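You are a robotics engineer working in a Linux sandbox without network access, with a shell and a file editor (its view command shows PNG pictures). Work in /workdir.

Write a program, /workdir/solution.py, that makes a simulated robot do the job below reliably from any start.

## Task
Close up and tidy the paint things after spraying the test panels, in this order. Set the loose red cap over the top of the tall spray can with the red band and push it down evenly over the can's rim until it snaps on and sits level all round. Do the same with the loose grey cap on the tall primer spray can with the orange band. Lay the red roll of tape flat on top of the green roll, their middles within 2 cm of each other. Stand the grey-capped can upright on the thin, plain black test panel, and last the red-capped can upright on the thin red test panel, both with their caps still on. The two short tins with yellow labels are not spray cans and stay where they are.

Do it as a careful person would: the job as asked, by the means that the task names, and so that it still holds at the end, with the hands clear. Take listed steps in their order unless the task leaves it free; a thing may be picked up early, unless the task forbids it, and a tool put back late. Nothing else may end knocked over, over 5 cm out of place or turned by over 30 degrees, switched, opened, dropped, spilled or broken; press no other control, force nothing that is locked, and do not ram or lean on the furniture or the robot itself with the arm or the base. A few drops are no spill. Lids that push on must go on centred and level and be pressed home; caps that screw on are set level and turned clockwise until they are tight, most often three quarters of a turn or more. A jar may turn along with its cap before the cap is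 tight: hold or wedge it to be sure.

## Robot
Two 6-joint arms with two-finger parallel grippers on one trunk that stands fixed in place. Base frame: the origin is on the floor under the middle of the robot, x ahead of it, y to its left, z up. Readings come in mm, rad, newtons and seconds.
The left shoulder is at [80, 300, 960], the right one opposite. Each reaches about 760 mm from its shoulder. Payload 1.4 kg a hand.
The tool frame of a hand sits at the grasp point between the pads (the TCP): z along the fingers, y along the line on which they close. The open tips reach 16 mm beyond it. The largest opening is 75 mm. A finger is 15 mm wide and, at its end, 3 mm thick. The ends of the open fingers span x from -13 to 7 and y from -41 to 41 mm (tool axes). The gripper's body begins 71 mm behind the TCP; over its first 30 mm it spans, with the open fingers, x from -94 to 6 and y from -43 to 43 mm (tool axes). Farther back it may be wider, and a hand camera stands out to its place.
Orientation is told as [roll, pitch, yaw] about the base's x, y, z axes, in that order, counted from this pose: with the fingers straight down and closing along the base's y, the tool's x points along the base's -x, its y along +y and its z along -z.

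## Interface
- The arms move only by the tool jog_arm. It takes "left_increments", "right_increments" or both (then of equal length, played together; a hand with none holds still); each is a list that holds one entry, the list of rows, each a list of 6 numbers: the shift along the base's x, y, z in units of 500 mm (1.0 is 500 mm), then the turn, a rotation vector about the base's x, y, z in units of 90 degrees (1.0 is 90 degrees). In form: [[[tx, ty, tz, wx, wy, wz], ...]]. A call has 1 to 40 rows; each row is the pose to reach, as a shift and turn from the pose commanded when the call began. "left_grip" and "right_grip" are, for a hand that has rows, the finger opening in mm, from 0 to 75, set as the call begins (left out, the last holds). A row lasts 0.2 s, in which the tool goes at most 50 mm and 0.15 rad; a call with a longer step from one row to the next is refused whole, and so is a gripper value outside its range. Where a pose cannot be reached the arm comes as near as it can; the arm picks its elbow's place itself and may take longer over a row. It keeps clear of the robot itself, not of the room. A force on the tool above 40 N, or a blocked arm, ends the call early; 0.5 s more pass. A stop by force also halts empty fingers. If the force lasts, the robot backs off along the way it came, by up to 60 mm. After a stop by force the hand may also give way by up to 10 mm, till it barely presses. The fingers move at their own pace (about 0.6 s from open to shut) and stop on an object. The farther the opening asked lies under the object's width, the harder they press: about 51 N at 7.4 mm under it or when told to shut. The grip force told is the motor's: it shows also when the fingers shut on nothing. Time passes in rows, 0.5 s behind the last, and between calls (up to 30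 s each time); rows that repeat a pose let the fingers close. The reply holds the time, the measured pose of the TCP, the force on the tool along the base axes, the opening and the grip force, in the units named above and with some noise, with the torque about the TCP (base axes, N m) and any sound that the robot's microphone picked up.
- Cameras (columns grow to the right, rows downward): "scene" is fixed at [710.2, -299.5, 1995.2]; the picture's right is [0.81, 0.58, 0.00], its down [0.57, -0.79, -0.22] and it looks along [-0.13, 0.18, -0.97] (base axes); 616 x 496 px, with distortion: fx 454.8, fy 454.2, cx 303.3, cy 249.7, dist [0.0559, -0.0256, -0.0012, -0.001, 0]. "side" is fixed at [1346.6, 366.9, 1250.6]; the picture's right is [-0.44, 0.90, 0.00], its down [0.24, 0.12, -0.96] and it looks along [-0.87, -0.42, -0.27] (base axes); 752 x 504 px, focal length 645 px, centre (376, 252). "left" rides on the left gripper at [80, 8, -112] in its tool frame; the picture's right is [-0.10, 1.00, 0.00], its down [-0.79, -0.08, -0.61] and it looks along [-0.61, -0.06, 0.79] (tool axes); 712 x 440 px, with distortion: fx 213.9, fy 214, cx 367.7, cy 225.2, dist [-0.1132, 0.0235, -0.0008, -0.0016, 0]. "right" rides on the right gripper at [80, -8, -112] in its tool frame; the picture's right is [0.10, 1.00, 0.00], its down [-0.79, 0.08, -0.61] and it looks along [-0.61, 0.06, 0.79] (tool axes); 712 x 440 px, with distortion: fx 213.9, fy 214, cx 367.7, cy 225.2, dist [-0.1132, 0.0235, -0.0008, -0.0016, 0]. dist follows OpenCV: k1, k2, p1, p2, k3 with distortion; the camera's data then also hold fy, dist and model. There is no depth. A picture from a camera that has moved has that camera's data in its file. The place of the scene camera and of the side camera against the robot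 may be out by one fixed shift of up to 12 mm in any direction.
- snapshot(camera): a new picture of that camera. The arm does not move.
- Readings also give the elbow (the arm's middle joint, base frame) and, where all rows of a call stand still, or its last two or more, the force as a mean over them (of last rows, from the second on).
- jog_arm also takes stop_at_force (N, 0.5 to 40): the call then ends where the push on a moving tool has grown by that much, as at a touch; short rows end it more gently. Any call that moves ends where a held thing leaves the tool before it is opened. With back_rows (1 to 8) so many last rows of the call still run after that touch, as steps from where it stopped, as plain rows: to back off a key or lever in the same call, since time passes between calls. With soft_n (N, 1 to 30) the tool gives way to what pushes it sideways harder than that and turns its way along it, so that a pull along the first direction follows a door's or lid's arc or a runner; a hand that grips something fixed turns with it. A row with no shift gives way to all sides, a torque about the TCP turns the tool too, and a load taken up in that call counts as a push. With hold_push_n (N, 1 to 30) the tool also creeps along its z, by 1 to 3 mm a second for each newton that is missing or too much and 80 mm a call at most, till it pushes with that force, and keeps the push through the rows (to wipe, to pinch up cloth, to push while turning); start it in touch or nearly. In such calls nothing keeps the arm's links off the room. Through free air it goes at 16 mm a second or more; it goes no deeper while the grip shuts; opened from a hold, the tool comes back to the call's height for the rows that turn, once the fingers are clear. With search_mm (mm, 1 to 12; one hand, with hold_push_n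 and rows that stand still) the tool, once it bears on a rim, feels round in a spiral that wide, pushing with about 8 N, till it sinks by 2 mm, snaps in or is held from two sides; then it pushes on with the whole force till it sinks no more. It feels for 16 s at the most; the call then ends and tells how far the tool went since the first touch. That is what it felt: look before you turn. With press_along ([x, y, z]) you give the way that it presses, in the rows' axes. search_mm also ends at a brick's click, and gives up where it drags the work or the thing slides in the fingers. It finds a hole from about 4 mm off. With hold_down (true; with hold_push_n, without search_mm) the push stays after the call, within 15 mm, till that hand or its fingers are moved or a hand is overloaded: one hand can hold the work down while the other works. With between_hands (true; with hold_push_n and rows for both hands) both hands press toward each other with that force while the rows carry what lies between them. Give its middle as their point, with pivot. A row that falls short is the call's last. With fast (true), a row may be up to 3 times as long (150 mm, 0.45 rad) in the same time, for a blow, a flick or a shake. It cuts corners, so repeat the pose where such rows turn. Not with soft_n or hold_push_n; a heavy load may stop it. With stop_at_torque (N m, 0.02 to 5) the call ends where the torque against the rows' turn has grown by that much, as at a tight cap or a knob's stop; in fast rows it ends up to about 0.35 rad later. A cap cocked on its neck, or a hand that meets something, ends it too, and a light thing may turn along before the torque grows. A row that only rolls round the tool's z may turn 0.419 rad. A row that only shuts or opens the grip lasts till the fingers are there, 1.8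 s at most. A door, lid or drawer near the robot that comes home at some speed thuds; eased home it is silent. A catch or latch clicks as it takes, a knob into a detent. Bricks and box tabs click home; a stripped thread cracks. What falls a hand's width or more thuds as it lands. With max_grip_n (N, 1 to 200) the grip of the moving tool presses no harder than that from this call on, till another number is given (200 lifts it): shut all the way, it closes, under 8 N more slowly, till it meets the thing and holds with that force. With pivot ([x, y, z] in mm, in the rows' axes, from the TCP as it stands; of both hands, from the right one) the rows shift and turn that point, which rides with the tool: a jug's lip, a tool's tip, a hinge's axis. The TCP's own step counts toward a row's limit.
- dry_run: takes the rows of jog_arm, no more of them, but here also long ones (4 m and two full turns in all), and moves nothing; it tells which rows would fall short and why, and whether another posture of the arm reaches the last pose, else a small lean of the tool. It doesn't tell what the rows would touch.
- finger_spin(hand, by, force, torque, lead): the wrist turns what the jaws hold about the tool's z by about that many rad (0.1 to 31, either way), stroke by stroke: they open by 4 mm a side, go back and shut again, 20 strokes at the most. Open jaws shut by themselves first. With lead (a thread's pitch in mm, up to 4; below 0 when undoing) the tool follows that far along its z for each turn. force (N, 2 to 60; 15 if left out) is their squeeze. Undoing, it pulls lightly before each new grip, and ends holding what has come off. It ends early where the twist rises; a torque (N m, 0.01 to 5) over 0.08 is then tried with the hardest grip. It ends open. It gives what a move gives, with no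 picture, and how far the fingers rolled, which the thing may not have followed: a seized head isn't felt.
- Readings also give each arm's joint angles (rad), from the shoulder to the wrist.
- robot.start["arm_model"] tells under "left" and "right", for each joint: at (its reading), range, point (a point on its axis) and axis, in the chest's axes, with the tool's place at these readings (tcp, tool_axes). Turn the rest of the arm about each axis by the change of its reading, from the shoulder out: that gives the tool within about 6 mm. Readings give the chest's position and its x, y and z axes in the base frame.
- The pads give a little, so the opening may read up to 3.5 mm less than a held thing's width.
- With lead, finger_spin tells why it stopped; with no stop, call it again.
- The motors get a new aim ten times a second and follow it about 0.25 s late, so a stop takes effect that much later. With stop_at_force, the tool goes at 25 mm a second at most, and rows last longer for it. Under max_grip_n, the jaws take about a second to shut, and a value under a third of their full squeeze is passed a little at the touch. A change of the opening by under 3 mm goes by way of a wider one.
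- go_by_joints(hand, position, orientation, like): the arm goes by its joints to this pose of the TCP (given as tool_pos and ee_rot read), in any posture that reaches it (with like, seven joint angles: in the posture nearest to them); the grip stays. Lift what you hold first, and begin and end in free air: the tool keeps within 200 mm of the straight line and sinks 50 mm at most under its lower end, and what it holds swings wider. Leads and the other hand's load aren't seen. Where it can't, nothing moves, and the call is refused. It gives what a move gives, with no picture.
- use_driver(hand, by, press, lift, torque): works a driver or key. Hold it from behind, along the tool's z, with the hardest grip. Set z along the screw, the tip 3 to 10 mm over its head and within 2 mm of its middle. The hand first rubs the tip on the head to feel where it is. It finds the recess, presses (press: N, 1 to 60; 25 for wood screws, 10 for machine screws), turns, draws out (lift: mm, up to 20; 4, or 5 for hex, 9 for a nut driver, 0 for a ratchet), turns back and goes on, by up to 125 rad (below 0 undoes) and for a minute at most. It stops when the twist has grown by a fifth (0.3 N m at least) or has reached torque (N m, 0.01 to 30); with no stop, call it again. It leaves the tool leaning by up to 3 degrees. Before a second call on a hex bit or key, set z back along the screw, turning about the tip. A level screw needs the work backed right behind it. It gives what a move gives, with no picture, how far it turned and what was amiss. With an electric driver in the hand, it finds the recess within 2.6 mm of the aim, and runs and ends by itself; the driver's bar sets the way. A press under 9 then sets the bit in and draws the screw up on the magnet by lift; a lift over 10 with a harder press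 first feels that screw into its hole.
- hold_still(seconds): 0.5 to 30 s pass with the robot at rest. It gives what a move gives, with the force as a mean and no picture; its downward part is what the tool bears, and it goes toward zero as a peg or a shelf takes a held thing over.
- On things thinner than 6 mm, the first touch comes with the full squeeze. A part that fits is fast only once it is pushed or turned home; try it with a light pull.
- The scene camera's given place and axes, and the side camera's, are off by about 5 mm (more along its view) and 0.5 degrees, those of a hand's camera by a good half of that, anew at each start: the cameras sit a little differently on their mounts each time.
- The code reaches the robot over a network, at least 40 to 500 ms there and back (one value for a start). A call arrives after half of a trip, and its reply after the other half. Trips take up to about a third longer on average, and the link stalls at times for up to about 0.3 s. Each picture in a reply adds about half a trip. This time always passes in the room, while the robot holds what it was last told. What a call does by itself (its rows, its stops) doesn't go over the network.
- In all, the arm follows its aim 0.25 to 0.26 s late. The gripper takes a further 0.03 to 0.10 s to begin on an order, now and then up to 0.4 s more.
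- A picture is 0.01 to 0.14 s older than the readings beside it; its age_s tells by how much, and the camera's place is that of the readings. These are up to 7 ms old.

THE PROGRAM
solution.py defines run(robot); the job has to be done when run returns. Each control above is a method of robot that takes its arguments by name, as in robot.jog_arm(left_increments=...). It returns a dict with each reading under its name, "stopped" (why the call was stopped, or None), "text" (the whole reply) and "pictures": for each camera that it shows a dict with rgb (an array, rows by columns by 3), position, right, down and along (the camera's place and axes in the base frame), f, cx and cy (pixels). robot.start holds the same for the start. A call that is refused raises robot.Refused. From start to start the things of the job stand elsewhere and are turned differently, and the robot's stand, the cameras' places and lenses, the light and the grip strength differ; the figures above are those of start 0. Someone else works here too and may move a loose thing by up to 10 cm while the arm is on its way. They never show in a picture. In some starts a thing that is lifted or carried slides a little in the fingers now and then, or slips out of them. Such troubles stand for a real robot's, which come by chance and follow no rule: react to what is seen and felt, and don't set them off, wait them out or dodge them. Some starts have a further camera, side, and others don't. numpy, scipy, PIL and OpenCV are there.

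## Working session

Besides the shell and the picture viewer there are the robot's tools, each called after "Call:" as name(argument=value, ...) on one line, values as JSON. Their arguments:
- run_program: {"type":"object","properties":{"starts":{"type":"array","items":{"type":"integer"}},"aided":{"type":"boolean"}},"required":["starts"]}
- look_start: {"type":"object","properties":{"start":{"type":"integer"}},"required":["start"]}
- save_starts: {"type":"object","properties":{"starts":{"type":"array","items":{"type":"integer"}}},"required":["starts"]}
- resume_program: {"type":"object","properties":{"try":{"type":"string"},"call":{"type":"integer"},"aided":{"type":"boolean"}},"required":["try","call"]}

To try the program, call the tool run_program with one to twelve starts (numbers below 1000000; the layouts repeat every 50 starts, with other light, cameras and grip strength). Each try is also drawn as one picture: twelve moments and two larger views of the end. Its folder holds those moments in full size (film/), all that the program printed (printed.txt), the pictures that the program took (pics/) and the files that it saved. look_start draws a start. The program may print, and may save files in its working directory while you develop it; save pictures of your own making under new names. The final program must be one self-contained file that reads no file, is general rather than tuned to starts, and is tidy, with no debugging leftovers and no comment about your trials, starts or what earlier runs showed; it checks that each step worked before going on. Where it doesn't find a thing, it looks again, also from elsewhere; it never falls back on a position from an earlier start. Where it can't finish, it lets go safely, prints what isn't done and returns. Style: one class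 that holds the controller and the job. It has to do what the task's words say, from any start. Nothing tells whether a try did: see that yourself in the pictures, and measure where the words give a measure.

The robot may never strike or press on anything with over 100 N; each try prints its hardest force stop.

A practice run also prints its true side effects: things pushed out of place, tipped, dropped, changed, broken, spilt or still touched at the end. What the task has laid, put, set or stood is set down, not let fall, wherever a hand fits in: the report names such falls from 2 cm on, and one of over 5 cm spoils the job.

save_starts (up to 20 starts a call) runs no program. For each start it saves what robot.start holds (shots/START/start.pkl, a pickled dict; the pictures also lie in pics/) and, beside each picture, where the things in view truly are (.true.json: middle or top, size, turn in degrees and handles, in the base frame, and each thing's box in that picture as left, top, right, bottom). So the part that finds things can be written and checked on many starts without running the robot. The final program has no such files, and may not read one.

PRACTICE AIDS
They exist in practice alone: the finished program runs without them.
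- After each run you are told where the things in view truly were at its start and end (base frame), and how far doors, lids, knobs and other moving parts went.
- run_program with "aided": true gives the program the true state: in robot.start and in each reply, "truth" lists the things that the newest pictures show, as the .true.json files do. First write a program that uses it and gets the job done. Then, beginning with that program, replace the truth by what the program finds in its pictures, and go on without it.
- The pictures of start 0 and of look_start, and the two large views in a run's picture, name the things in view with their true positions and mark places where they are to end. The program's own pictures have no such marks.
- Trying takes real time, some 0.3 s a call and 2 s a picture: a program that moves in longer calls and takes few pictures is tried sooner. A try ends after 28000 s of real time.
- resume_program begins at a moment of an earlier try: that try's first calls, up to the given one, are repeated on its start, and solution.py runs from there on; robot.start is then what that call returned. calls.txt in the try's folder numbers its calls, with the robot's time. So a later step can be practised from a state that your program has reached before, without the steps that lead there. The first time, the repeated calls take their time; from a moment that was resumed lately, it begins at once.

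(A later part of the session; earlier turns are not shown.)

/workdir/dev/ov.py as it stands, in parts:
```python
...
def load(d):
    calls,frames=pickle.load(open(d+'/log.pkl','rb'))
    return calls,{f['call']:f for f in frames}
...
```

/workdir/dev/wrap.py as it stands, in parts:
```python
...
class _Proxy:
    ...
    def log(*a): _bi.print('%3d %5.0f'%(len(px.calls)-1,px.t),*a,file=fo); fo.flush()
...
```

Call:
run_program(starts=[21,22,23,24,25,26,27,28,29,30,31,32], aided=true)

```text
start 21: the program ran to its end; ended at 341 s after 158 calls; force stops 0; side effects: none; picture: runs/022_start21/film.png
truly, at the start (base frame, mm): spray can middle [583.0, 155.0, 939.0], turned -39.0 degrees; spray can middle [593.0, 10.0, 939.0], turned 29.0 degrees; insulating tape middle [456.0, -377.0, 859.0], turned -114.0 degrees; insulating tape middle [483.0, -151.0, 859.0], turned 43.0 degrees; paint test panel middle [638.0, -334.0, 852.0], turned 121.0 degrees; paint test panel middle [524.0, 438.0, 852.0], turned -113.0 degrees; small wax polish tin middle [620.0, 250.0, 886.0], turned -90.0 degrees; lid middle [620.0, 250.0, 948.0], turned -90.0 degrees; small wax polish tin middle [620.0, -170.0, 886.0], turned -90.0 degrees; lid middle [620.0, -170.0, 948.0], turned -90.0 degrees; calibration tile middle [720.0, 440.0, 854.0], turned -88.0 degrees; read button middle [735.0, 542.0, 919.0], slid to -0.0 (shut 0.0, open 3.0); gloss meter middle [735.0, 570.0, 883.0], turned -90.0 degrees; orange polishing pad middle [826.0, -296.0, 969.0], turned -90.0 degrees; yellow backing plate middle [826.0, -296.0, 985.0], turned to 0.0 degrees (shut 0.0, open 360.0)
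truly, at the end (base frame, mm): spray can middle [525.0, 438.0, 944.0], turned -7.0 degrees; spray can middle [636.0, -335.0, 944.0], turned -4.0 degrees; insulating tape middle [482.0, -150.0, 878.0], turned -84.0 degrees; insulating tape middle [483.0, -151.0, 859.0], turned 43.0 degrees; paint test panel middle [638.0, -334.0, 852.0], turned 121.0 degrees; paint test panel middle [524.0, 438.0, 852.0], turned -113.0 degrees; lid middle [525.0, 438.0, 1028.0], turned -37.0 degrees; lid middle [636.0, -335.0, 1028.0], turned -106.0 degrees; small wax polish tin middle [620.0, 250.0, 886.0], turned -90.0 degrees; small wax polish tin middle [620.0, -170.0, 886.0], turned -90.0 degrees
truly, parts that move: read button slides from 0 (shut) to 3 (open) mm: -0 at the start, -0 to -0 on the way, -0 at the end; yellow backing plate turns from 0 (shut) to 360 (open) degrees: 0 at the start, 0 to 0 on the way, 0 at the end; clear button slides from 0 (shut) to 3 (open) mm: -0 at the start, -0 to -0 on the way, -0 at the end; emergency stop slides from 0 (shut) to 6 (open) mm: 0 at the start, 0 to 0 on the way, 0 at the end; lamp test button slides from 0 (shut) to 3 (open) mm: -0 at the start, -0 to -0 on the way, -0 at the end
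340 Both cans are capped and on their panels; the tapes are stacked.

start 22: the program ran to its end; ended at 354 s after 161 calls; force stops 0; side effects: none; picture: runs/022_start22/film.png
truly, at the start (base frame, mm): spray can middle [643.0, 50.0, 939.0], turned 146.0 degrees; spray can middle [561.0, -99.0, 939.0], turned -152.0 degrees; insulating tape middle [509.0, -379.0, 859.0], turned 55.0 degrees; insulating tape middle [497.0, -261.0, 859.0], turned -92.0 degrees; paint test panel middle [712.0, -347.0, 852.0], turned 129.0 degrees; paint test panel middle [601.0, 312.0, 852.0], turned 136.0 degrees; small wax polish tin middle [670.0, -220.0, 886.0], turned -90.0 degrees; small wax polish tin middle [670.0, 200.0, 886.0], turned -90.0 degrees; lid middle [670.0, -220.0, 948.0], turned -90.0 degrees; lid middle [670.0, 200.0, 948.0], turned -90.0 degrees; calibration tile middle [770.0, 390.0, 854.0], turned -88.0 degrees; read button middle [785.0, 492.0, 919.0], slid to -0.0 (shut 0.0, open 3.0); gloss meter middle [785.0, 520.0, 883.0], turned -90.0 degrees
truly, at the end (base frame, mm): spray can middle [604.0, 312.0, 944.0], turned 171.0 degrees; spray can middle [713.0, -347.0, 944.0], turned -177.0 degrees; insulating tape middle [494.0, -261.0, 878.0], turned 71.0 degrees; insulating tape middle [497.0, -261.0, 859.0], turned -92.0 degrees; paint test panel middle [712.0, -347.0, 852.0], turned 129.0 degrees; paint test panel middle [601.0, 312.0, 852.0], turned 136.0 degrees; lid middle [604.0, 312.0, 1028.0], turned -80.0 degrees; lid middle [713.0, -347.0, 1028.0], turned -101.0 degrees; small wax polish tin middle [670.0, 200.0, 886.0], turned -90.0 degrees; small wax polish tin middle [670.0, -220.0, 886.0], turned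 -90.0 degrees
truly, parts that move: read button slides from 0 (shut) to 3 (open) mm: -0 at the start, -0 to -0 on the way, -0 at the end; clear button slides from 0 (shut) to 3 (open) mm: -0 at the start, -0 to -0 on the way, -0 at the end; emergency stop slides from 0 (shut) to 6 (open) mm: 0 at the start, 0 to 0 on the way, 0 at the end; yellow backing plate turns from 0 (shut) to 360 (open) degrees: 0 at the start, 0 to 0 on the way, 0 at the end; speed dial turns from 0 (shut) to 100 (open) degrees: 50 at the start, 50 to 50 on the way, 50 at the end
303 Setback: the left arm stopped in row 6 (left hand): the arm was blocked; the commanded pose is now the measured one.
352 Both cans are capped and on their panels; the tapes are stacked.

start 23: the program ran to its end; ended at 324 s after 156 calls; force stops 0; side effects: none; picture: runs/022_start23/film.png
truly, at the start (base frame, mm): spray can middle [643.0, 81.0, 939.0], turned -145.0 degrees; spray can middle [584.0, -92.0, 939.0], turned 135.0 degrees; insulating tape middle [473.0, -374.0, 859.0], turned -80.0 degrees; insulating tape middle [466.0, -227.0, 859.0], turned -117.0 degrees; paint test panel middle [627.0, -411.0, 852.0], turned 33.0 degrees; paint test panel middle [595.0, 403.0, 852.0], turned -138.0 degrees; small wax polish tin middle [620.0, -220.0, 886.0], turned -90.0 degrees; small wax polish tin middle [620.0, 200.0, 886.0], turned -90.0 degrees; lid middle [620.0, -220.0, 948.0], turned -90.0 degrees; lid middle [620.0, 200.0, 948.0], turned -90.0 degrees; calibration tile middle [720.0, 390.0, 854.0], turned -88.0 degrees; read button middle [735.0, 492.0, 919.0], slid to -0.0 (shut 0.0, open 3.0); gloss meter middle [735.0, 520.0, 883.0], turned -90.0 degrees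; orange polishing pad middle [826.0, -346.0, 969.0], turned -90.0 degrees; yellow backing plate middle [826.0, -346.0, 985.0], turned to 0.0 degrees (shut 0.0, open 360.0)
truly, at the end (base frame, mm): spray can middle [642.0, 81.0, 939.0], turned -145.0 degrees; spray can middle [558.0, -391.0, 939.0], turned 133.0 degrees; insulating tape middle [467.0, -226.0, 878.0], turned -61.0 degrees; insulating tape middle [466.0, -227.0, 859.0], turned -117.0 degrees; paint test panel middle [642.0, -421.0, 852.0], turned 46.0 degrees; paint test panel middle [595.0, 403.0, 852.0], turned -138.0 degrees; lid middle [558.0, -391.0, 1023.0], turned -78.0 degrees; small wax polish tin middle [620.0, 200.0, 886.0], turned -90.0 degrees; lid middle [642.0, 81.0, 1023.0], turned -100.0 degrees; small wax polish tin middle [620.0, -220.0, 886.0], turned -90.0 degrees
truly, parts that move: read button slides from 0 (shut) to 3 (open) mm: -0 at the start, -0 to -0 on the way, -0 at the end; yellow backing plate turns from 0 (shut) to 360 (open) degrees: 0 at the start, 0 to 0 on the way, 0 at the end; clear button slides from 0 (shut) to 3 (open) mm: -0 at the start, -0 to -0 on the way, -0 at the end; emergency stop slides from 0 (shut) to 6 (open) mm: 0 at the start, 0 to 0 on the way, 0 at the end; speed dial turns from 0 (shut) to 100 (open) degrees: 50 at the start, 50 to 50 on the way, 50 at the end
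247 Setback: the grey can has slid down in the fingers.
249 Setback: there is no room or reach to move the grey can.
267 Setback: there is no room or reach to move the grey can.
274 Setback: there is no room or reach to move the grey can.
280 Setback: there is no room or reach to move the grey can.
287 Setback: there is no room or reach to move the grey can.
293 Setback: there is no room or reach to move the grey can.
300 Setback: there is no room or reach to move the grey can.
307 Setback: there is no room or reach to move the grey can.
313 Setback: there is no room or reach to move the grey can.
323 Not done: the grey can is not on the black panel.
323 Not done: the red can is not on the red panel.

start 24: the program ran to its end; ended at 390 s after 154 calls; force stops 0; side effects: none; picture: runs/022_start24/film.png
truly, at the start (base frame, mm): spray can middle [635.0, 112.0, 939.0], turned 170.0 degrees; spray can middle [592.0, -74.0, 939.0], turned 33.0 degrees; insulating tape middle [593.0, -373.0, 859.0], turned -50.0 degrees; insulating tape middle [488.0, -245.0, 859.0], turned 107.0 degrees; paint test panel middle [660.0, -504.0, 852.0], turned 76.0 degrees; paint test panel middle [623.0, 331.0, 852.0], turned 6.0 degrees; small wax polish tin middle [620.0, -220.0, 886.0], turned -90.0 degrees; small wax polish tin middle [620.0, 200.0, 886.0], turned -90.0 degrees; lid middle [620.0, -220.0, 948.0], turned -90.0 degrees; lid middle [620.0, 200.0, 948.0], turned -90.0 degrees; calibration tile middle [720.0, 390.0, 854.0], turned -88.0 degrees; read button middle [735.0, 492.0, 919.0], slid to -0.0 (shut 0.0, open 3.0); gloss meter middle [735.0, 520.0, 883.0], turned -90.0 degrees; orange polishing pad middle [826.0, -346.0, 969.0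], turned -90.0 degrees; yellow backing plate middle [826.0, -346.0, 985.0], turned to 0.0 degrees (shut 0.0, open 360.0)
truly, at the end (base frame, mm): spray can middle [625.0, 331.0, 944.0], turned 175.0 degrees; spray can middle [660.0, -505.0, 944.0], turned -10.0 degrees; insulating tape middle [485.0, -244.0, 878.0], turned -35.0 degrees; insulating tape middle [488.0, -245.0, 859.0], turned 107.0 degrees; paint test panel middle [660.0, -504.0, 852.0], turned 76.0 degrees; paint test panel middle [623.0, 331.0, 852.0], turned 6.0 degrees; lid middle [625.0, 331.0, 1028.0], turned -61.0 degrees; small wax polish tin middle [620.0, 200.0, 886.0], turned -90.0 degrees; small wax polish tin middle [620.0, -220.0, 886.0], turned -90.0 degrees; lid middle [660.0, -505.0, 1028.0], turned -118.0 degrees
truly, parts that move: read button slides from 0 (shut) to 3 (open) mm: -0 at the start, -0 to -0 on the way, -0 at the end; yellow backing plate turns from 0 (shut) to 360 (open) degrees: 0 at the start, 0 to 0 on the way, 0 at the end; emergency stop slides from 0 (shut) to 6 (open) mm: 0 at the start, 0 to 0 on the way, 0 at the end; speed dial turns from 0 (shut) to 100 (open) degrees: 50 at the start, 50 to 50 on the way, 50 at the end; clear button slides from 0 (shut) to 3 (open) mm: -0 at the start, -0 to -0 on the way, -0 at the end; lamp test button slides from 0 (shut) to 3 (open) mm: -0 at the start, -0 to -0 on the way, -0 at the end
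387 Both cans are capped and on their panels; the tapes are stacked.

start 25: the program ran to its end; ended at 313 s after 150 calls; force stops 0; side effects: none; picture: runs/022_start25/film.png
truly, at the start (base frame, mm): spray can middle [552.0, 7.0, 939.0], turned -62.0 degrees; spray can middle [612.0, -170.0, 939.0], turned 60.0 degrees; insulating tape middle [465.0, -482.0, 859.0], turned -110.0 degrees; insulating tape middle [460.0, -228.0, 859.0], turned 69.0 degrees; paint test panel middle [591.0, -456.0, 852.0], turned -157.0 degrees; paint test panel middle [515.0, 376.0, 852.0], turned 93.0 degrees; small wax polish tin middle [570.0, -270.0, 886.0], turned -90.0 degrees; lid middle [570.0, -270.0, 948.0], turned -90.0 degrees; small wax polish tin middle [570.0, 150.0, 886.0], turned -90.0 degrees; lid middle [570.0, 150.0, 948.0], turned -90.0 degrees; calibration tile middle [670.0, 340.0, 854.0], turned -88.0 degrees; read button middle [685.0, 442.0, 919.0], slid to -0.0 (shut 0.0, open 3.0); gloss meter middle [685.0, 470.0, 883.0], turned -90.0 degrees; orange polishing pad middle [776.0, -396.0, 969.0], turned -90.0 degrees; yellow backing plate middle [776.0, -396.0, 985.0], turned to 0.0 degrees (shut 0.0, open 360.0); black finishing pad middle [685.0, 610.0, 861.0], turned -90.0 degrees
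truly, at the end (base frame, mm): spray can middle [521.0, 376.0, 944.0], turned -19.0 degrees; spray can middle [590.0, -457.0, 944.0], turned 54.0 degrees; insulating tape middle [457.0, -228.0, 878.0], turned -76.0 degrees; insulating tape middle [460.0, -228.0, 859.0], turned 69.0 degrees; paint test panel middle [591.0, -456.0, 852.0], turned -157.0 degrees; paint test panel middle [515.0, 376.0, 852.0], turned 93.0 degrees; lid middle [521.0, 376.0, 1028.0], turned -61.0 degrees; small wax polish tin middle [570.0, -270.0, 886.0], turned -90.0 degrees; small wax polish tin middle [570.0, 150.0, 886.0], turned -90.0 degrees; lid middle [590.0, -457.0, 1028.0], turned -86.0 degrees; calibration tile middle [670.0, 340.0, 854.0], turned -88.0 degrees; read button middle [685.0, 442.0, 919.0], slid to -0.0 (shut 0.0, open 3.0); gloss meter middle [685.0, 470.0, 883.0], turned -90.0 degrees
truly, parts that move: read button slides from 0 (shut) to 3 (open) mm: -0 at the start, -0 to -0 on the way, -0 at the end; yellow backing plate turns from 0 (shut) to 360 (open) degrees: 0 at the start, 0 to 0 on the way, 0 at the end; clear button slides from 0 (shut) to 3 (open) mm: -0 at the start, -0 to -0 on the way, -0 at the end; emergency stop slides from 0 (shut) to 6 (open) mm: 0 at the start, 0 to 0 on the way, 0 at the end; speed dial turns from 0 (shut) to 100 (open) degrees: 50 at the start, 50 to 50 on the way, 50 at the end; polisher switch slides from 0 (shut) to 10 (open) mm: -0 at the start, -0 to -0 on the way, -0 at the end; lamp test button slides from 0 (shut) to 3 (open) mm: -0 at the start, -0 to -0 on the way, -0 at the end
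312 Both cans are capped and on their panels; the tapes are stacked.

start 26: the program ran to its end; ended at 319 s after 150 calls; force stops 0; side effects: none; picture: runs/022_start26/film.png
truly, at the start (base frame, mm): spray can middle [577.0, 156.0, 939.0], turned -62.0 degrees; spray can middle [537.0, 0.0, 939.0], turned 96.0 degrees; insulating tape middle [601.0, -314.0, 859.0], turned 67.0 degrees; insulating tape middle [431.0, -188.0, 859.0], turned -16.0 degrees; paint test panel middle [573.0, -416.0, 852.0], turned 11.0 degrees; paint test panel middle [468.0, 381.0, 852.0], turned -144.0 degrees; small wax polish tin middle [570.0, 250.0, 886.0], turned -90.0 degrees; lid middle [570.0, 250.0, 948.0], turned -90.0 degrees; small wax polish tin middle [570.0, -170.0, 886.0], turned -90.0 degrees; lid middle [570.0, -170.0, 948.0], turned -90.0 degrees; calibration tile middle [670.0, 440.0, 854.0], turned -88.0 degrees; read button middle [685.0, 542.0, 919.0], slid to -0.0 (shut 0.0, open 3.0); orange polishing pad middle [776.0, -296.0, 969.0], turned -90.0 degrees; yellow backing plate middle [776.0, -296.0, 985.0], turned to 0.0 degrees (shut 0.0, open 360.0); gloss meter middle [685.0, 570.0, 883.0], turned -90.0 degrees; rotary polisher middle [779.0, -289.0, 1076.0], turned -121.0 degrees
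truly, at the end (base frame, mm): spray can middle [472.0, 382.0, 944.0], turned -43.0 degrees; spray can middle [574.0, -417.0, 944.0], turned 51.0 degrees; insulating tape middle [430.0, -189.0, 878.0], turned 62.0 degrees; insulating tape middle [431.0, -188.0, 859.0], turned -16.0 degrees; paint test panel middle [573.0, -416.0, 852.0], turned 10.0 degrees; paint test panel middle [468.0, 381.0, 852.0], turned -144.0 degrees; lid middle [472.0, 382.0, 1028.0], turned -49.0 degrees; lid middle [574.0, -417.0, 1028.0], turned -117.0 degrees; small wax polish tin middle [570.0, 250.0, 886.0], turned -90.0 degrees; small wax polish tin middle [570.0, -170.0, 886.0], turned -90.0 degrees; rotary polisher middle [779.0, -289.0, 1076.0], turned -121.0 degrees; calibration tile middle [670.0, 440.0, 854.0], turned -88.0 degrees; battery pack middle [774.0, -295.0, 1172.0], turned -121.0 degrees; yellow backing plate middle [776.0, -296.0, 985.0], turned to 0.0 degrees (shut 0.0, open 360.0); orange polishing pad middle [776.0, -296.0, 969.0], turned -90.0 degrees
truly, parts that move: read button slides from 0 (shut) to 3 (open) mm: -0 at the start, -0 to -0 on the way, -0 at the end; yellow backing plate turns from 0 (shut) to 360 (open) degrees: 0 at the start, 0 to 0 on the way, 0 at the end
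318 Both cans are capped and on their panels; the tapes are stacked.

start 27: the program ran to its end; ended at 341 s after 152 calls; force stops 0; side effects: none; picture: runs/022_start27/film.png
truly, at the start (base frame, mm): spray can middle [645.0, 106.0, 939.0], turned -152.0 degrees; spray can middle [666.0, -46.0, 939.0], turned 125.0 degrees; insulating tape middle [616.0, -424.0, 859.0], turned 142.0 degrees; insulating tape middle [495.0, -403.0, 859.0], turned 105.0 degrees; paint test panel middle [719.0, -362.0, 852.0], turned 84.0 degrees; paint test panel middle [586.0, 309.0, 852.0], turned 81.0 degrees; small wax polish tin middle [670.0, -220.0, 886.0], turned -90.0 degrees; small wax polish tin middle [670.0, 200.0, 886.0], turned -90.0 degrees; lid middle [670.0, -220.0, 948.0], turned -90.0 degrees; lid middle [670.0, 200.0, 948.0], turned -90.0 degrees; calibration tile middle [770.0, 390.0, 854.0], turned -88.0 degrees; read button middle [785.0, 492.0, 919.0], slid to -0.0 (shut 0.0, open 3.0); gloss meter middle [785.0, 520.0, 883.0], turned -90.0 degrees
truly, at the end (base frame, mm): spray can middle [587.0, 310.0, 944.0], turned -132.0 degrees; spray can middle [721.0, -363.0, 944.0], turned 96.0 degrees; insulating tape middle [493.0, -404.0, 878.0], turned 142.0 degrees; insulating tape middle [495.0, -403.0, 859.0], turned 105.0 degrees; paint test panel middle [719.0, -362.0, 852.0], turned 84.0 degrees; paint test panel middle [586.0, 309.0, 852.0], turned 81.0 degrees; lid middle [587.0, 310.0, 1028.0], turned -38.0 degrees; small wax polish tin middle [670.0, -220.0, 886.0], turned -90.0 degrees; lid middle [721.0, -363.0, 1028.0], turned -104.0 degrees; small wax polish tin middle [670.0, 200.0, 886.0], turned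 -90.0 degrees
truly, parts that move: read button slides from 0 (shut) to 3 (open) mm: -0 at the start, -0 to -0 on the way, -0 at the end; emergency stop slides from 0 (shut) to 6 (open) mm: 0 at the start, 0 to 0 on the way, 0 at the end; yellow backing plate turns from 0 (shut) to 360 (open) degrees: 0 at the start, 0 to 0 on the way, 0 at the end; clear button slides from 0 (shut) to 3 (open) mm: -0 at the start, -0 to -0 on the way, -0 at the end
340 Both cans are capped and on their panels; the tapes are stacked.

start 28: the program ran to its end; ended at 917 s after 338 calls; force stops 0; side effects: spray paint tipped; tester tin was pushed out of place; spray paint/cap is still touched; picture: runs/022_start28/film.png
truly, at the start (base frame, mm): spray can middle [626.0, 13.0, 939.0], turned 143.0 degrees; spray can middle [571.0, -92.0, 939.0], turned 74.0 degrees; insulating tape middle [521.0, -518.0, 859.0], turned 21.0 degrees; insulating tape middle [511.0, -291.0, 859.0], turned 73.0 degrees; paint test panel middle [653.0, -415.0, 852.0], turned 41.0 degrees; paint test panel middle [549.0, 303.0, 852.0], turned 10.0 degrees; small wax polish tin middle [620.0, -220.0, 886.0], turned -90.0 degrees; small wax polish tin middle [620.0, 200.0, 886.0], turned -90.0 degrees; lid middle [620.0, -220.0, 948.0], turned -90.0 degrees; lid middle [620.0, 200.0, 948.0], turned -90.0 degrees; calibration tile middle [720.0, 390.0, 854.0], turned -88.0 degrees; read button middle [735.0, 492.0, 919.0], slid to -0.0 (shut 0.0, open 3.0); gloss meter middle [735.0, 520.0, 883.0], turned -90.0 degrees; orange polishing pad middle [826.0, -346.0, 969.0], turned -90.0 degrees; yellow backing plate middle [826.0, -346.0, 985.0], turned to 0.0 degrees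 (shut 0.0, open 360.0)
truly, at the end (base frame, mm): spray can middle [625.0, 13.0, 939.0], turned 143.0 degrees; spray can middle [298.0, -269.0, 1015.0], turned 72.0 degrees; insulating tape middle [521.0, -518.0, 859.0], turned 21.0 degrees; insulating tape middle [509.0, -295.0, 859.0], turned 75.0 degrees; paint test panel middle [653.0, -415.0, 852.0], turned 41.0 degrees; paint test panel middle [549.0, 303.0, 852.0], turned 10.0 degrees; lid middle [365.0, -258.0, 1064.0], turned -87.0 degrees; small wax polish tin middle [620.0, 200.0, 886.0], turned -90.0 degrees; lid middle [625.0, 13.0, 1023.0], turned -107.0 degrees; small wax polish tin middle [703.0, -275.0, 886.0], turned -113.0 degrees
truly, parts that move: read button slides from 0 (shut) to 3 (open) mm: -0 at the start, -0 to -0 on the way, -0 at the end; yellow backing plate turns from 0 (shut) to 360 (open) degrees: 0 at the start, 0 to 0 on the way, 0 at the end; clear button slides from 0 (shut) to 3 (open) mm: -0 at the start, -0 to -0 on the way, -0 at the end; emergency stop slides from 0 (shut) to 6 (open) mm: 0 at the start, 0 to 0 on the way, 0 at the end
184 Setback: the right arm stopped in row 4 (right hand): the arm was blocked; the commanded pose is now the measured one.
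194 Setback: the right arm stopped in row 5 (right hand): the arm was blocked; the commanded pose is now the measured one.
229 Setback: something on the table has been moved.
344 Setback: the right hand cannot be lined up.
428 Setback: the right hand cannot be lined up.
511 Setback: the right hand cannot be lined up.
594 Setback: the right hand cannot be lined up.
677 Setback: the right hand cannot be lined up.
760 Setback: the right hand cannot be lined up.
843 Setback: the right hand cannot be lined up.
892 Setback: the right hand cannot be lined up.
904 Setback: the right arm stopped in row 4 (right hand): the arm was blocked; the commanded pose is now the measured one.
916 Not done: the grey cap is not on the grey can.
916 Not done: the red tape is not on the green tape.
916 Not done: the grey can is not on the black panel.
916 Not done: the red can is not on the red panel.

start 29: the program ran to its end; ended at 357 s after 159 calls; force stops 0; side effects: none; picture: runs/022_start29/film.png
truly, at the start (base frame, mm): spray can middle [693.0, -29.0, 939.0], turned 47.0 degrees; spray can middle [718.0, -167.0, 939.0], turned -4.0 degrees; insulating tape middle [582.0, -520.0, 859.0], turned -21.0 degrees; insulating tape middle [519.0, -292.0, 859.0], turned -162.0 degrees; paint test panel middle [680.0, -381.0, 852.0], turned -65.0 degrees; paint test panel middle [660.0, 400.0, 852.0], turned 90.0 degrees; small wax polish tin middle [670.0, -270.0, 886.0], turned -90.0 degrees; lid middle [670.0, -270.0, 948.0], turned -90.0 degrees; small wax polish tin middle [670.0, 150.0, 886.0], turned -90.0 degrees; lid middle [670.0, 150.0, 948.0], turned -90.0 degrees; calibration tile middle [770.0, 340.0, 854.0], turned -88.0 degrees; read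 button middle [785.0, 442.0, 919.0], slid to -0.0 (shut 0.0, open 3.0); gloss meter middle [785.0, 470.0, 883.0], turned -90.0 degrees
truly, at the end (base frame, mm): spray can middle [662.0, 401.0, 944.0], turned 84.0 degrees; spray can middle [690.0, -384.0, 944.0], turned -22.0 degrees; insulating tape middle [492.0, -326.0, 872.0], turned -32.0 degrees; insulating tape middle [519.0, -292.0, 859.0], turned -162.0 degrees; paint test panel middle [680.0, -381.0, 852.0], turned -65.0 degrees; paint test panel middle [660.0, 400.0, 852.0], turned 90.0 degrees; lid middle [662.0, 401.0, 1028.0], turned -70.0 degrees; lid middle [690.0, -384.0, 1028.0], turned -100.0 degrees; small wax polish tin middle [670.0, -270.0, 886.0], turned -90.0 degrees; small wax polish tin middle [670.0, 150.0, 886.0], turned -90.0 degrees
truly, parts that move: read button slides from 0 (shut) to 3 (open) mm: -0 at the start, -0 to -0 on the way, -0 at the end; clear button slides from 0 (shut) to 3 (open) mm: -0 at the start, -0 to -0 on the way, -0 at the end; yellow backing plate turns from 0 (shut) to 360 (open) degrees: 0 at the start, 0 to 0 on the way, 0 at the end; speed dial turns from 0 (shut) to 100 (open) degrees: 50 at the start, 50 to 50 on the way, 50 at the end; polisher switch slides from 0 (shut) to 10 (open) mm: -0 at the start, -0 to -0 on the way, -0 at the end; emergency stop slides from 0 (shut) to 6 (open) mm: 0 at the start, 0 to 0 on the way, 0 at the end; lamp test button slides from 0 (shut) to 3 (open) mm: -0 at the start, -0 to -0 on the way, -0 at the end; zero button slides from 0 (shut) to 3 (open) mm: -0 at the start, -0 to -0 on the way, -0 at the end
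276 Setback: the grey can has slid down in the fingers.
355 Both cans are capped and on their panels; the tapes are stacked.

start 30: the program ran to its end; ended at 313 s after 155 calls; force stops 0; side effects: none; picture: runs/022_start30/film.png
truly, at the start (base frame, mm): spray can middle [490.0, 62.0, 939.0], turned 120.0 degrees; spray can middle [459.0, -83.0, 939.0], turned -50.0 degrees; insulating tape middle [422.0, -449.0, 859.0], turned -134.0 degrees; insulating tape middle [410.0, -263.0, 859.0], turned 66.0 degrees; paint test panel middle [558.0, -496.0, 852.0], turned 33.0 degrees; paint test panel middle [476.0, 341.0, 852.0], turned 62.0 degrees; small wax polish tin middle [570.0, 200.0, 886.0], turned -90.0 degrees; lid middle [570.0, 200.0, 948.0], turned -90.0 degrees; small wax polish tin middle [570.0, -220.0, 886.0], turned -90.0 degrees; lid middle [570.0, -220.0, 948.0], turned -90.0 degrees; calibration tile middle [670.0, 390.0, 854.0], turned -88.0 degrees; read button middle [685.0, 492.0, 919.0], slid to -0.0 (shut 0.0, open 3.0); gloss meter middle [685.0, 520.0, 883.0], turned -90.0 degrees
truly, at the end (base frame, mm): spray can middle [478.0, 341.0, 944.0], turned 157.0 degrees; spray can middle [556.0, -494.0, 944.0], turned -101.0 degrees; insulating tape middle [408.0, -261.0, 878.0], turned -107.0 degrees; insulating tape middle [410.0, -263.0, 859.0], turned 65.0 degrees; paint test panel middle [558.0, -496.0, 852.0], turned 33.0 degrees; paint test panel middle [476.0, 341.0, 852.0], turned 62.0 degrees; lid middle [478.0, 341.0, 1028.0], turned -70.0 degrees; small wax polish tin middle [570.0, 200.0, 886.0], turned -90.0 degrees; small wax polish tin middle [570.0, -220.0, 886.0], turned -90.0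 degrees; lid middle [556.0, -494.0, 1028.0], turned -123.0 degrees; calibration tile middle [670.0, 390.0, 854.0], turned -88.0 degrees; rotary polisher middle [779.0, -339.0, 1076.0], turned -121.0 degrees; battery pack middle [774.0, -345.0, 1172.0], turned -121.0 degrees; read button middle [685.0, 492.0, 919.0], slid to -0.0 (shut 0.0, open 3.0)
truly, parts that move: read button slides from 0 (shut) to 3 (open) mm: -0 at the start, -0 to -0 on the way, -0 at the end; yellow backing plate turns from 0 (shut) to 360 (open) degrees: 0 at the start, 0 to 0 on the way, 0 at the end; clear button slides from 0 (shut) to 3 (open) mm: -0 at the start, -0 to -0 on the way, -0 at the end; speed dial turns from 0 (shut) to 100 (open) degrees: 50 at the start, 50 to 50 on the way, 50 at the end; polisher switch slides from 0 (shut) to 10 (open) mm: -0 at the start, -0 to -0 on the way, -0 at the end
312 Both cans are capped and on their panels; the tapes are stacked.

start 31: the program ran to its end; ended at 324 s after 154 calls; force stops 0; side effects: none; picture: runs/022_start31/film.png
truly, at the start (base frame, mm): spray can middle [645.0, 76.0, 939.0], turned 40.0 degrees; spray can middle [569.0, -132.0, 939.0], turned -94.0 degrees; insulating tape middle [538.0, -430.0, 859.0], turned -127.0 degrees; insulating tape middle [441.0, -318.0, 859.0], turned 107.0 degrees; paint test panel middle [653.0, -446.0, 852.0], turned -12.0 degrees; paint test panel middle [590.0, 478.0, 852.0], turned 35.0 degrees; small wax polish tin middle [620.0, -220.0, 886.0], turned -90.0 degrees; small wax polish tin middle [620.0, 200.0, 886.0], turned -90.0 degrees; lid middle [620.0, -220.0, 948.0], turned -90.0 degrees; lid middle [620.0, 200.0, 948.0], turned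 -90.0 degrees; calibration tile middle [720.0, 390.0, 854.0], turned -88.0 degrees; read button middle [735.0, 492.0, 919.0], slid to -0.0 (shut 0.0, open 3.0); gloss meter middle [735.0, 520.0, 883.0], turned -90.0 degrees; orange polishing pad middle [826.0, -346.0, 969.0], turned -90.0 degrees; yellow backing plate middle [826.0, -346.0, 985.0], turned to 0.0 degrees (shut 0.0, open 360.0)
truly, at the end (base frame, mm): spray can middle [591.0, 480.0, 944.0], turned 81.0 degrees; spray can middle [657.0, -447.0, 944.0], turned -126.0 degrees; insulating tape middle [440.0, -317.0, 878.0], turned -114.0 degrees; insulating tape middle [441.0, -318.0, 859.0], turned 107.0 degrees; paint test panel middle [653.0, -446.0, 852.0], turned -13.0 degrees; paint test panel middle [590.0, 478.0, 852.0], turned 35.0 degrees; lid middle [591.0, 480.0, 1028.0], turned -61.0 degrees; small wax polish tin middle [620.0, 200.0, 886.0], turned -90.0 degrees; small wax polish tin middle [620.0, -220.0, 886.0], turned -90.0 degrees; lid middle [657.0, -447.0, 1028.0], turned -144.0 degrees
truly, parts that move: read button slides from 0 (shut) to 3 (open) mm: -0 at the start, -0 to -0 on the way, -0 at the end; yellow backing plate turns from 0 (shut) to 360 (open) degrees: 0 at the start, 0 to 0 on the way, 0 at the end; clear button slides from 0 (shut) to 3 (open) mm: -0 at the start, -0 to -0 on the way, -0 at the end; lamp test button slides from 0 (shut) to 3 (open) mm: -0 at the start, -0 to -0 on the way, -0 at the end
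323 Both cans are capped and on their panels; the tapes are stacked.

start 32: the program ran to its end; ended at 330 s after 159 calls; force stops 0; side effects: none; picture: runs/022_start32/film.png
truly, at the start (base frame, mm): spray can middle [603.0, 65.0, 939.0], turned 129.0 degrees; spray can middle [571.0, -91.0, 939.0], turned 16.0 degrees; insulating tape middle [555.0, -326.0, 859.0], turned -173.0 degrees; insulating tape middle [398.0, -143.0, 859.0], turned -55.0 degrees; paint test panel middle [543.0, -502.0, 852.0], turned 29.0 degrees; paint test panel middle [564.0, 396.0, 852.0], turned -86.0 degrees; small wax polish tin middle [570.0, -220.0, 886.0], turned -90.0 degrees; small wax polish tin middle [570.0, 200.0, 886.0], turned -90.0 degrees; lid middle [570.0, -220.0, 948.0], turned -90.0 degrees; lid middle [570.0, 200.0, 948.0], turned -90.0 degrees; calibration tile middle [670.0, 390.0, 854.0], turned -88.0 degrees; read button middle [685.0, 492.0, 919.0], slid to -0.0 (shut 0.0, open 3.0); gloss meter middle [685.0, 520.0, 883.0], turned -90.0 degrees; orange polishing pad middle [776.0, -346.0, 969.0], turned -90.0 degrees; yellow backing plate middle [776.0, -346.0, 985.0], turned to 0.0 degrees (shut 0.0, open 360.0); rotary polisher middle [779.0, -339.0, 1076.0], turned -121.0 degrees
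truly, at the end (base frame, mm): spray can middle [564.0, 397.0, 944.0], turned 163.0 degrees; spray can middle [544.0, -501.0, 944.0], turned -50.0 degrees; insulating tape middle [398.0, -144.0, 878.0], turned -169.0 degrees; insulating tape middle [398.0, -143.0, 859.0], turned -55.0 degrees; paint test panel middle [543.0, -502.0, 852.0], turned 29.0 degrees; paint test panel middle [564.0, 396.0, 852.0], turned -86.0 degrees; lid middle [564.0, 397.0, 1028.0], turned -68.0 degrees; small wax polish tin middle [570.0, -220.0, 886.0], turned -90.0 degrees; small wax polish tin middle [570.0, 200.0, 886.0], turned -90.0 degrees; lid middle [544.0, -501.0, 1028.0], turned -143.0 degrees; calibration tile middle [670.0, 390.0, 854.0], turned -88.0 degrees; rotary polisher middle [779.0, -339.0, 1076.0], turned -121.0 degrees; read button middle [685.0, 492.0, 919.0], slid to -0.0 (shut 0.0, open 3.0); battery pack middle [774.0, -345.0, 1172.0], turned -121.0 degrees; yellow backing plate middle [776.0, -346.0, 985.0], turned to 0.0 degrees (shut 0.0, open 360.0); orange polishing pad middle [776.0, -346.0, 969.0], turned -90.0 degrees
truly, parts that move: read button slides from 0 (shut) to 3 (open) mm: -0 at the start, -0 to -0 on the way, -0 at the end; yellow backing plate turns from 0 (shut) to 360 (open) degrees: 0 at the start, 0 to 0 on the way, 0 at the end; clear button slides from 0 (shut) to 3 (open) mm: -0 at the start, -0 to -0 on the way, -0 at the end; emergency stop slides from 0 (shut) to 6 (open) mm: 0 at the start, 0 to 0 on the way, 0 at the end; target dial turns from 0 (shut) to 110 (open) degrees: 0 at the start, 0 to 0 on the way, 0 at the end; lamp test button slides from 0 (shut) to 3 (open) mm: -0 at the start, -0 to -0 on the way, -0 at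 the end
329 Both cans are capped and on their panels; the tapes are stacked.
```

```bash
cd /workdir && grep -n "SAY" runs/022_start28/log.txt | head -3; awk '$2>=95 && $2<=232' runs/022_start28/log.txt | grep -E "move|PIC|SAY|TEXT|PUSH|JAWS|PLAN|TRAVEL|FIND|GONE|REVIEW|HELD|TILT" | sed 's/ trim.*//; s/ dq.*//; s/  */ /g' | cut -c1-190 | head -120
```

```text
189: 66   184 SAY Setback: the right arm stopped in row 4 (right hand): the arm was blocked; the commanded pose is now the measured one.
215: 71   195 SAY Setback: the right arm stopped in row 5 (right hand): the arm was blocked; the commanded pose is now the measured one.
281: 81   230 SAY Setback: something on the table has been moved.
 27 95 move l 1 [ 616.1 8.6 1026.6] miss [-0. 0.2 3.4] [-0. -0.3 0.1] 
 28 96 PUSH (2,) 2.8 [ 614.6 8.7 1027.2]
 29 102 TEXT ['heard: snap']
 29 102 PUSH (18, 0) 0.6 [ 615.7 7.4 1026.6]
 30 104 PUSH (-2.6,) -2.3 [ 615.5 6.7 1028.9]
 31 106 PUSH (0,) 2.1 [ 615. 6.9 1026.8]
 32 108 JAWS 75 74.9 [ 615.1 7.4 1026.9]
 33 111 move l 2 [ 562. 35.3 1061.9] miss [ 1. -0.4 -1.6] [ 0. -0. -0.] 
 34 111 PIC left tool [ 562.5 34.8 1060.6] pitch 25.1
 34 111 PLAN grey cap 26.0 right pitch 25 heading 8 cpu 1.2
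 35 119 move l 1 [ 350. 260. 1090.] miss [-1.3 -0.6 1.8] [-0.2 -0.2 0.1] 
 35 119 TRAVEL cpu 0.3
 36 124 move r 1 [ 510.7 -238.8 1010. ] miss [-3.2 -1.9 -3.9] [ 0.2 0.3 -0.5] 
 36 124 TRAVEL cpu 0.2
 37 124 PIC scene
 38 124 PIC right tool [ 507.5 -240.6 1005.7] pitch 25.3
 39 129 move r 1 [ 548.2 -236.9 985. ] miss [3.1 1. 4.4] [ 0.2 -0.6 0.2] 
 40 130 move r 1 [ 548.2 -236.9 985. ] miss [ 1.5 -0.4 2. ] [-0.3 -0.3 0. ] 
 41 130 PIC right tool [ 549.4 -236.9 986.7] pitch 24.7
 42 134 move r 1 [ 544.1 -238.3 985. ] miss [-0.4 0.3 -2.5] [-0.1 0.3 -0.2] 
 43 134 PIC right tool [ 543.6 -238.2 982.2] pitch 25.4
 44 137 move r 1 [ 574.2 -234.3 962. ] miss [-1.6 -0.8 1.1] [ 0.1 -0.1 0.2] 
 45 137 PIC right tool [ 573.7 -235.2 963.3] pitch 24.8
 46 140 move r 1 [ 571.1 -233.3 962. ] miss [-0.9 2.3 -2. ] [-0.1 0.2 0.2] 
 47 141 move r 1 [ 571.1 -233.3 962. ] miss [-0.9 -1.1 -1.2] [-0.1 0.4 0.2] 
 48 141 PIC right tool [ 570.3 -234.7 960.5] pitch 25.4
 49 145 move r 1 [ 598.6 -230.2 950. ] miss [3.7 1.3 7.6] [ 0.1 -1.3 0.1] 
 50 146 move r 1 [ 598.6 -230.2 950. ] miss [-1.7 -1.3 -2.8] [-0.2 0.7 -0.3] 
 51 148 move r 1 [ 598.6 -230.2 950. ] miss [0.1 0.6 0.5] [ 0.1 -0.2 0.1] 
 52 150 JAWS 0 64.1 [ 599.2 -229.4 950.8]
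 53 152 move r 1 [ 599.2 -229.4 985.8] miss [-1.6 0.2 -6.5] [-0.2 1.1 0. ] 
 54 152 PIC right tool [ 597.7 -229.3 979.2] pitch 25.6
 54 152 HELD grey cap e0.65 c0.75 s0.0 h0.9 grip [3.7 0. 2.3] [-52.1 0. -23.8] tilt [1.1 0.2] err (array([-19.9, -7.2, -0.1]), 1)
 55 159 move r 2 [ 516.4 -114.2 1082.1] miss [ 0.8 -1.5 2.8] [ 0.1 -0.3 -0.5] 
 55 159 TRAVEL cpu 0.6
 56 159 PIC scene
 57 159 PIC right tool [ 517.2 -115.4 1084.5] pitch 24.2
 57 159 HELD grey cap e0.65 c0.32 s0.0 h0.9 grip [3.7 0. 2.4] [-52.1 0.1 -23.8] tilt [-0.3 -0.1] err (array([-15.1, -2.1, 3.1]), 1)
 58 164 move r 1 [ 556.2 -97. 1075.1] miss [0.8 3.1 4.2] [ 0.4 -0.8 0.4] 
 59 166 move r 1 [ 556.2 -97. 1075.1] miss [-1.3 -1.7 -1.7] [-0.4 0.7 -0.1] 
 60 166 PIC right tool [ 554.7 -98.6 1073.1] pitch 25.2
 60 166 HELD grey cap e0.65 c0.39 s0.0 h0.9 grip [ 3.6 -0. 2.5] [-52.1 0.1 -23.8] tilt [0.6 0.3] err (array([-14.6, -7.3, -4.1]), 1)
 61 170 move r 1 [ 553.8 -98.3 1049. ] miss [0.3 0.3 0.1] [-0.1 0. 0.2] 
 62 170 PIC right tool [ 553.9 -98. 1048.8] pitch 24.6
 62 170 HELD grey cap e0.68 c0.46 s0.0 h0.8 grip [3.5 0.1 2.5] [-52.1 -0.1 -23.8] tilt [ 0.1 -0. ] err (array([-16.3, -6.6, -0.4]), 1)
 63 174 move r 1 [ 553.4 -98.9 1027. ] miss [0.7 0.2 2. ] [-0. -0.4 -0.1] 
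 64 176 PUSH (2,) 1.0 [ 553.7 -98.3 1028. ]
 65 182 TEXT ['heard: snap']
 65 182 PUSH (18, 0) -0.4 [ 552. -97. 1028.3]
 66 184 TEXT ['stops so far: 1', 'stopped in row 4 (right hand): the arm was blocked; the commanded pose is now the measured one']
 66 184 SAY Setback: the right arm stopped in row 4 (right hand): the arm was blocked; the commanded pose is now the measured one.
 67 186 TEXT ['stops so far: 1']
 68 186 PIC scene
 69 186 PIC left tool [ 346.7 259.2 1091.1] pitch 41.7
 70 186 PIC right tool [ 552.2 -97.9 1028. ] pitch 24.7
 70 186 HELD grey cap e0.56 c0.59 s0.0 h0.8 grip [3.2 0.1 2.6] [-52.1 -0.2 -23.8] tilt [ 0.2 -0. ] err (array([-17.8, -5.5, 1. ]), 1)
 70 186 REVIEW False
 71 195 TEXT ['stops so far: 2', 'stopped in row 5 (right hand): the arm was blocked; the commanded pose is now the measured one']
 71 195 SAY Setback: the right arm stopped in row 5 (right hand): the arm was blocked; the commanded pose is now the measured one.
 72 197 TEXT ['stops so far: 2']
 73 197 PIC scene
 74 197 PIC left tool [ 344.7 258.8 1093.4] pitch 41.5
 75 197 PIC right tool [ 497.7 -120. 1032.9] pitch 34.9
 75 197 HELD grey cap e0.49 c0.34 s0.0 h0.9 grip [ 5.3 -0.3 1.1] [-52.1 -0.1 -23.8] tilt [9.5 4.1] err (array([-17.2, -4.1, 1.9]), 10)
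 75 197 GONE grey can 3
 75 197 FIND grey can False 0.40 [557.6 -96.7 850. ] None cpu 7.2
 75 197 FIND grey can False 0.20 [557.6 -96.7 850. ] None cpu 12.7
 75 197 REVIEW True
 76 226 TEXT ['stops so far: 2']
 76 226 move r 1 [ 555.5 -236.2 1008. ] miss [ 5.1 15.2 20.2] [ 1.9 -3.2 2.2] 
 76 226 TRAVEL cpu 0.3
 77 226 PIC scene
 77 226 GONE grey cap's tin 1
 78 230 TEXT ['stops so far: 2']
 79 230 PIC scene
 80 230 PIC left tool [ 344.4 258.9 1093.2] pitch 41.5
 81 230 PIC right tool [ 560.6 -221. 1027.9] pitch 21.1
 81 230 HELD grey cap e0.48 c0.67 s0.0 h0.9 grip [ 6.9 -0.8 -0.2] [-52.1 -0.2 -23.8] tilt [-3.2 -2.3] err (array([-23. , -14. , -3.5]), 5)
 81 230 GONE grey cap's tin 3
 81 230 FIND grey can False 0.40 [557.3 -96.7 850. ] None cpu 8.1
 81 230 FIND grey cap's tin False 0.40 [ 604.6 -226.5 850. ] [-45.4 15.5] cpu 3.9
 81 230 FIND grey can False 0.20 [557.3 -96.7 850. ] None cpu 12.4
 81 230 FIND grey cap's tin False 0.20 [ 604.6 -226.5 850. ] [-45.4 15.5] cpu 6.3
 81 230 REVIEW True
 81 230 SAY Setback: something on the table has been moved.
```

View /workdir/runs/022_start28/film.png

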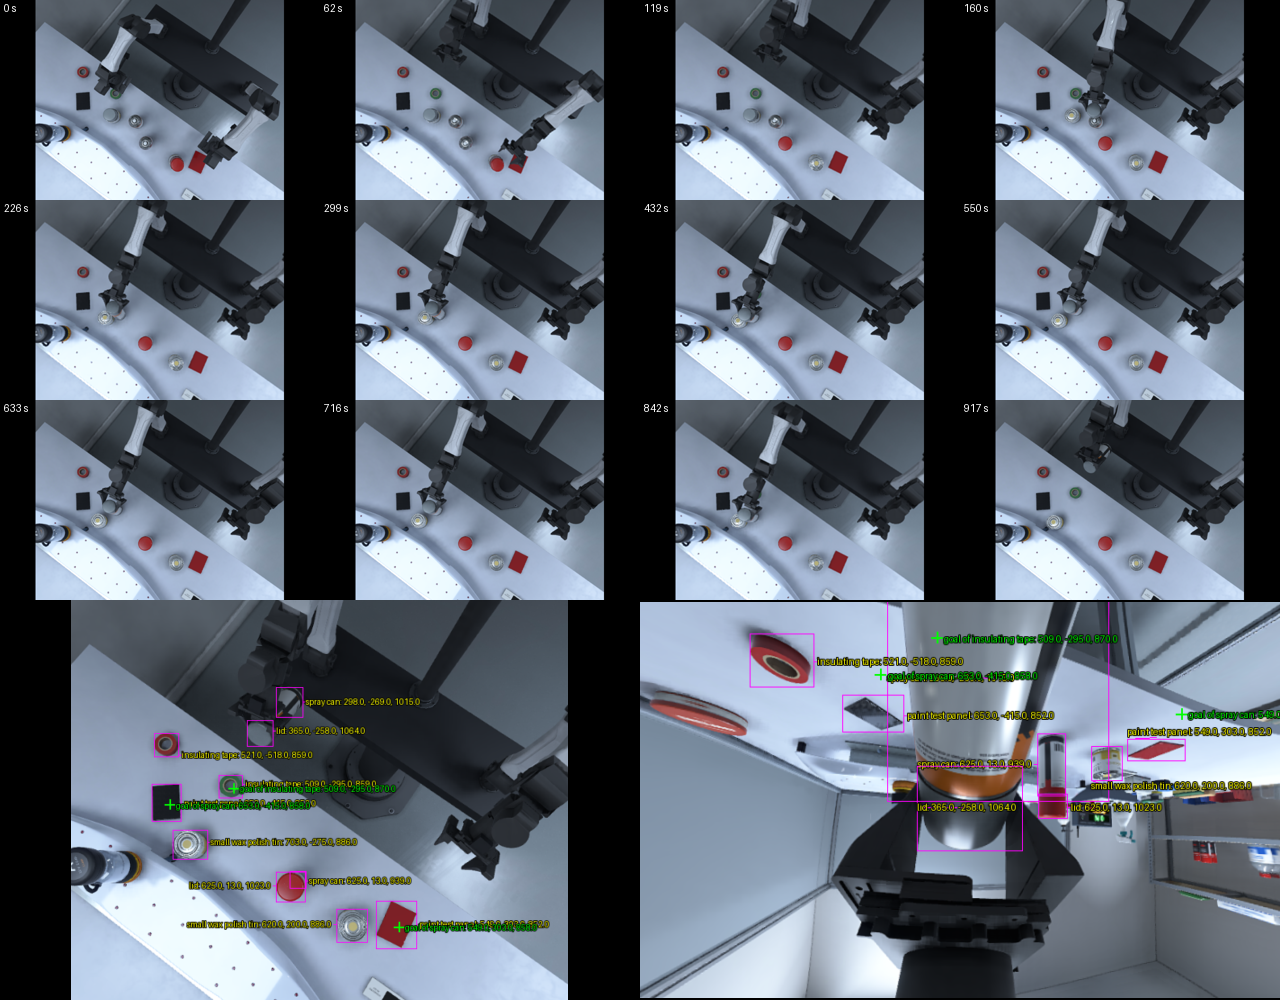

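```bash
cd /workdir && cat > dev/blk2.py <<'E'
import sys,pickle,numpy as np
np.set_printoptions(precision=3,suppress=True,linewidth=200)
d=sys.argv[1]; calls,_=pickle.load(open(f'runs/{d}/log.pkl','rb'))
for i in map(int,sys.argv[2:]):
    n,k,r=calls[i]; print('---',i,n,r.get('t'),r.get('stopped'))
    for h in('left','right'):
        if h+'_increments' in k:
            a=np.array(k[h+'_increments'][0])*np.r_[[500]*3,[np.pi/2]*3]; print(len(a),'rows'); print(a[:8]); 
            for key in('tool_pos','ee_rot','wrist_force','wrist_torque','joint angles','gripper_width'): print('  ',key,r[h+'_'+key])
E
python dev/blk2.py 022_start28 64 65 66 71; grep -n SAY runs/022_start22/log.txt
```

```text
--- 64 jog_arm 175.7 None
4 rows
[[ -1.84    1.632   7.382   0.007  -0.007   0.002]
 [ -3.315   0.976   0.033  -0.002   0.014   0.002]
 [ -4.912   0.263  -7.261  -0.012   0.035   0.002]
 [ -6.63   -0.505 -14.497  -0.021   0.055   0.002]]
   tool_pos [552.0, -82.0, 1076.9]
   ee_rot [0.067, -1.323, 0.304]
   wrist_force [-3.0, -1.4, -0.8]
   wrist_torque [0.04, 0.06, -0.07]
   joint angles [0.433, 0.18, 0.0, 1.794, -0.155, 1.628, 0.031]
   gripper_width 64.1
--- 65 jog_arm 181.5 None
24 rows
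[[  -0.325    0.382   -0.986    0.003    0.002    0.   ]
 [  -4.954   -1.7    -18.092   -0.02     0.052    0.001]
 [ -10.253   -4.091  -34.814   -0.044    0.102    0.001]
 [ -16.2     -6.781  -51.114   -0.067    0.153    0.001]
 [ -22.773   -9.761  -66.958   -0.09     0.203    0.001]
 [ -29.95   -13.018  -82.312   -0.113    0.253    0.002]
 [ -37.702  -16.541  -97.144   -0.136    0.303    0.002]
 [ -46.005  -20.318 -111.422   -0.159    0.354    0.002]]
   tool_pos [550.5, -80.6, 1077.1]
   ee_rot [0.056, -1.314, 0.319]
   wrist_force [3.0, 1.3, 2.6]
   wrist_torque [-0.06, 0.19, 0.02]
   joint angles [0.436, 0.18, 0.0, 1.789, -0.141, 1.627, 0.03]
   gripper_width 64.1
--- 66 jog_arm 184.0 stopped in row 4 (right hand): the arm was blocked; the commanded pose is now the measured one
4 rows
[[-1.5    1.4    0.199 -0.005  0.008  0.004]
 [ 0.269  2.193  9.773  0.007 -0.019  0.004]
 [ 1.83   2.89  19.43   0.02  -0.046  0.004]
 [ 3.18   3.488 29.162  0.032 -0.074  0.004]]
   tool_pos [550.9, -81.3, 1077.1]
   ee_rot [0.057, -1.314, 0.316]
   wrist_force [0.1, -0.6, -1.8]
   wrist_torque [0.07, -0.04, 0.01]
   joint angles [0.435, 0.18, 0.0, 1.787, -0.14, 1.627, 0.03]
   gripper_width 64.1
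--- 71 jog_arm 194.7 stopped in row 5 (right hand): the arm was blocked; the commanded pose is now the measured one
5 rows
[[ -6.633  -3.129   5.168  -0.      0.004  -0.003]
 [-16.909  -7.407  18.004   0.003   0.004  -0.007]
 [-28.981 -12.406  34.137   0.006   0.001  -0.009]
 [-38.056 -16.608  52.368   0.013  -0.01   -0.011]
 [-42.332 -18.591  57.77    0.014  -0.01   -0.012]]
   tool_pos [499.4, -103.7, 1076.1]
   ee_rot [0.018, -1.14, 0.344]
   wrist_force [-0.3, -0.2, -2.8]
   wrist_torque [0.09, -0.15, 0.03]
   joint angles [0.44, 0.037, 0.0, 1.803, 0.162, 1.641, 0.04]
   gripper_width 64.1
393:133   304 SAY Setback: the left arm stopped in row 6 (left hand): the arm was blocked; the commanded pose is now the measured one.
493:161   353 SAY Both cans are capped and on their panels; the tapes are stacked.
```

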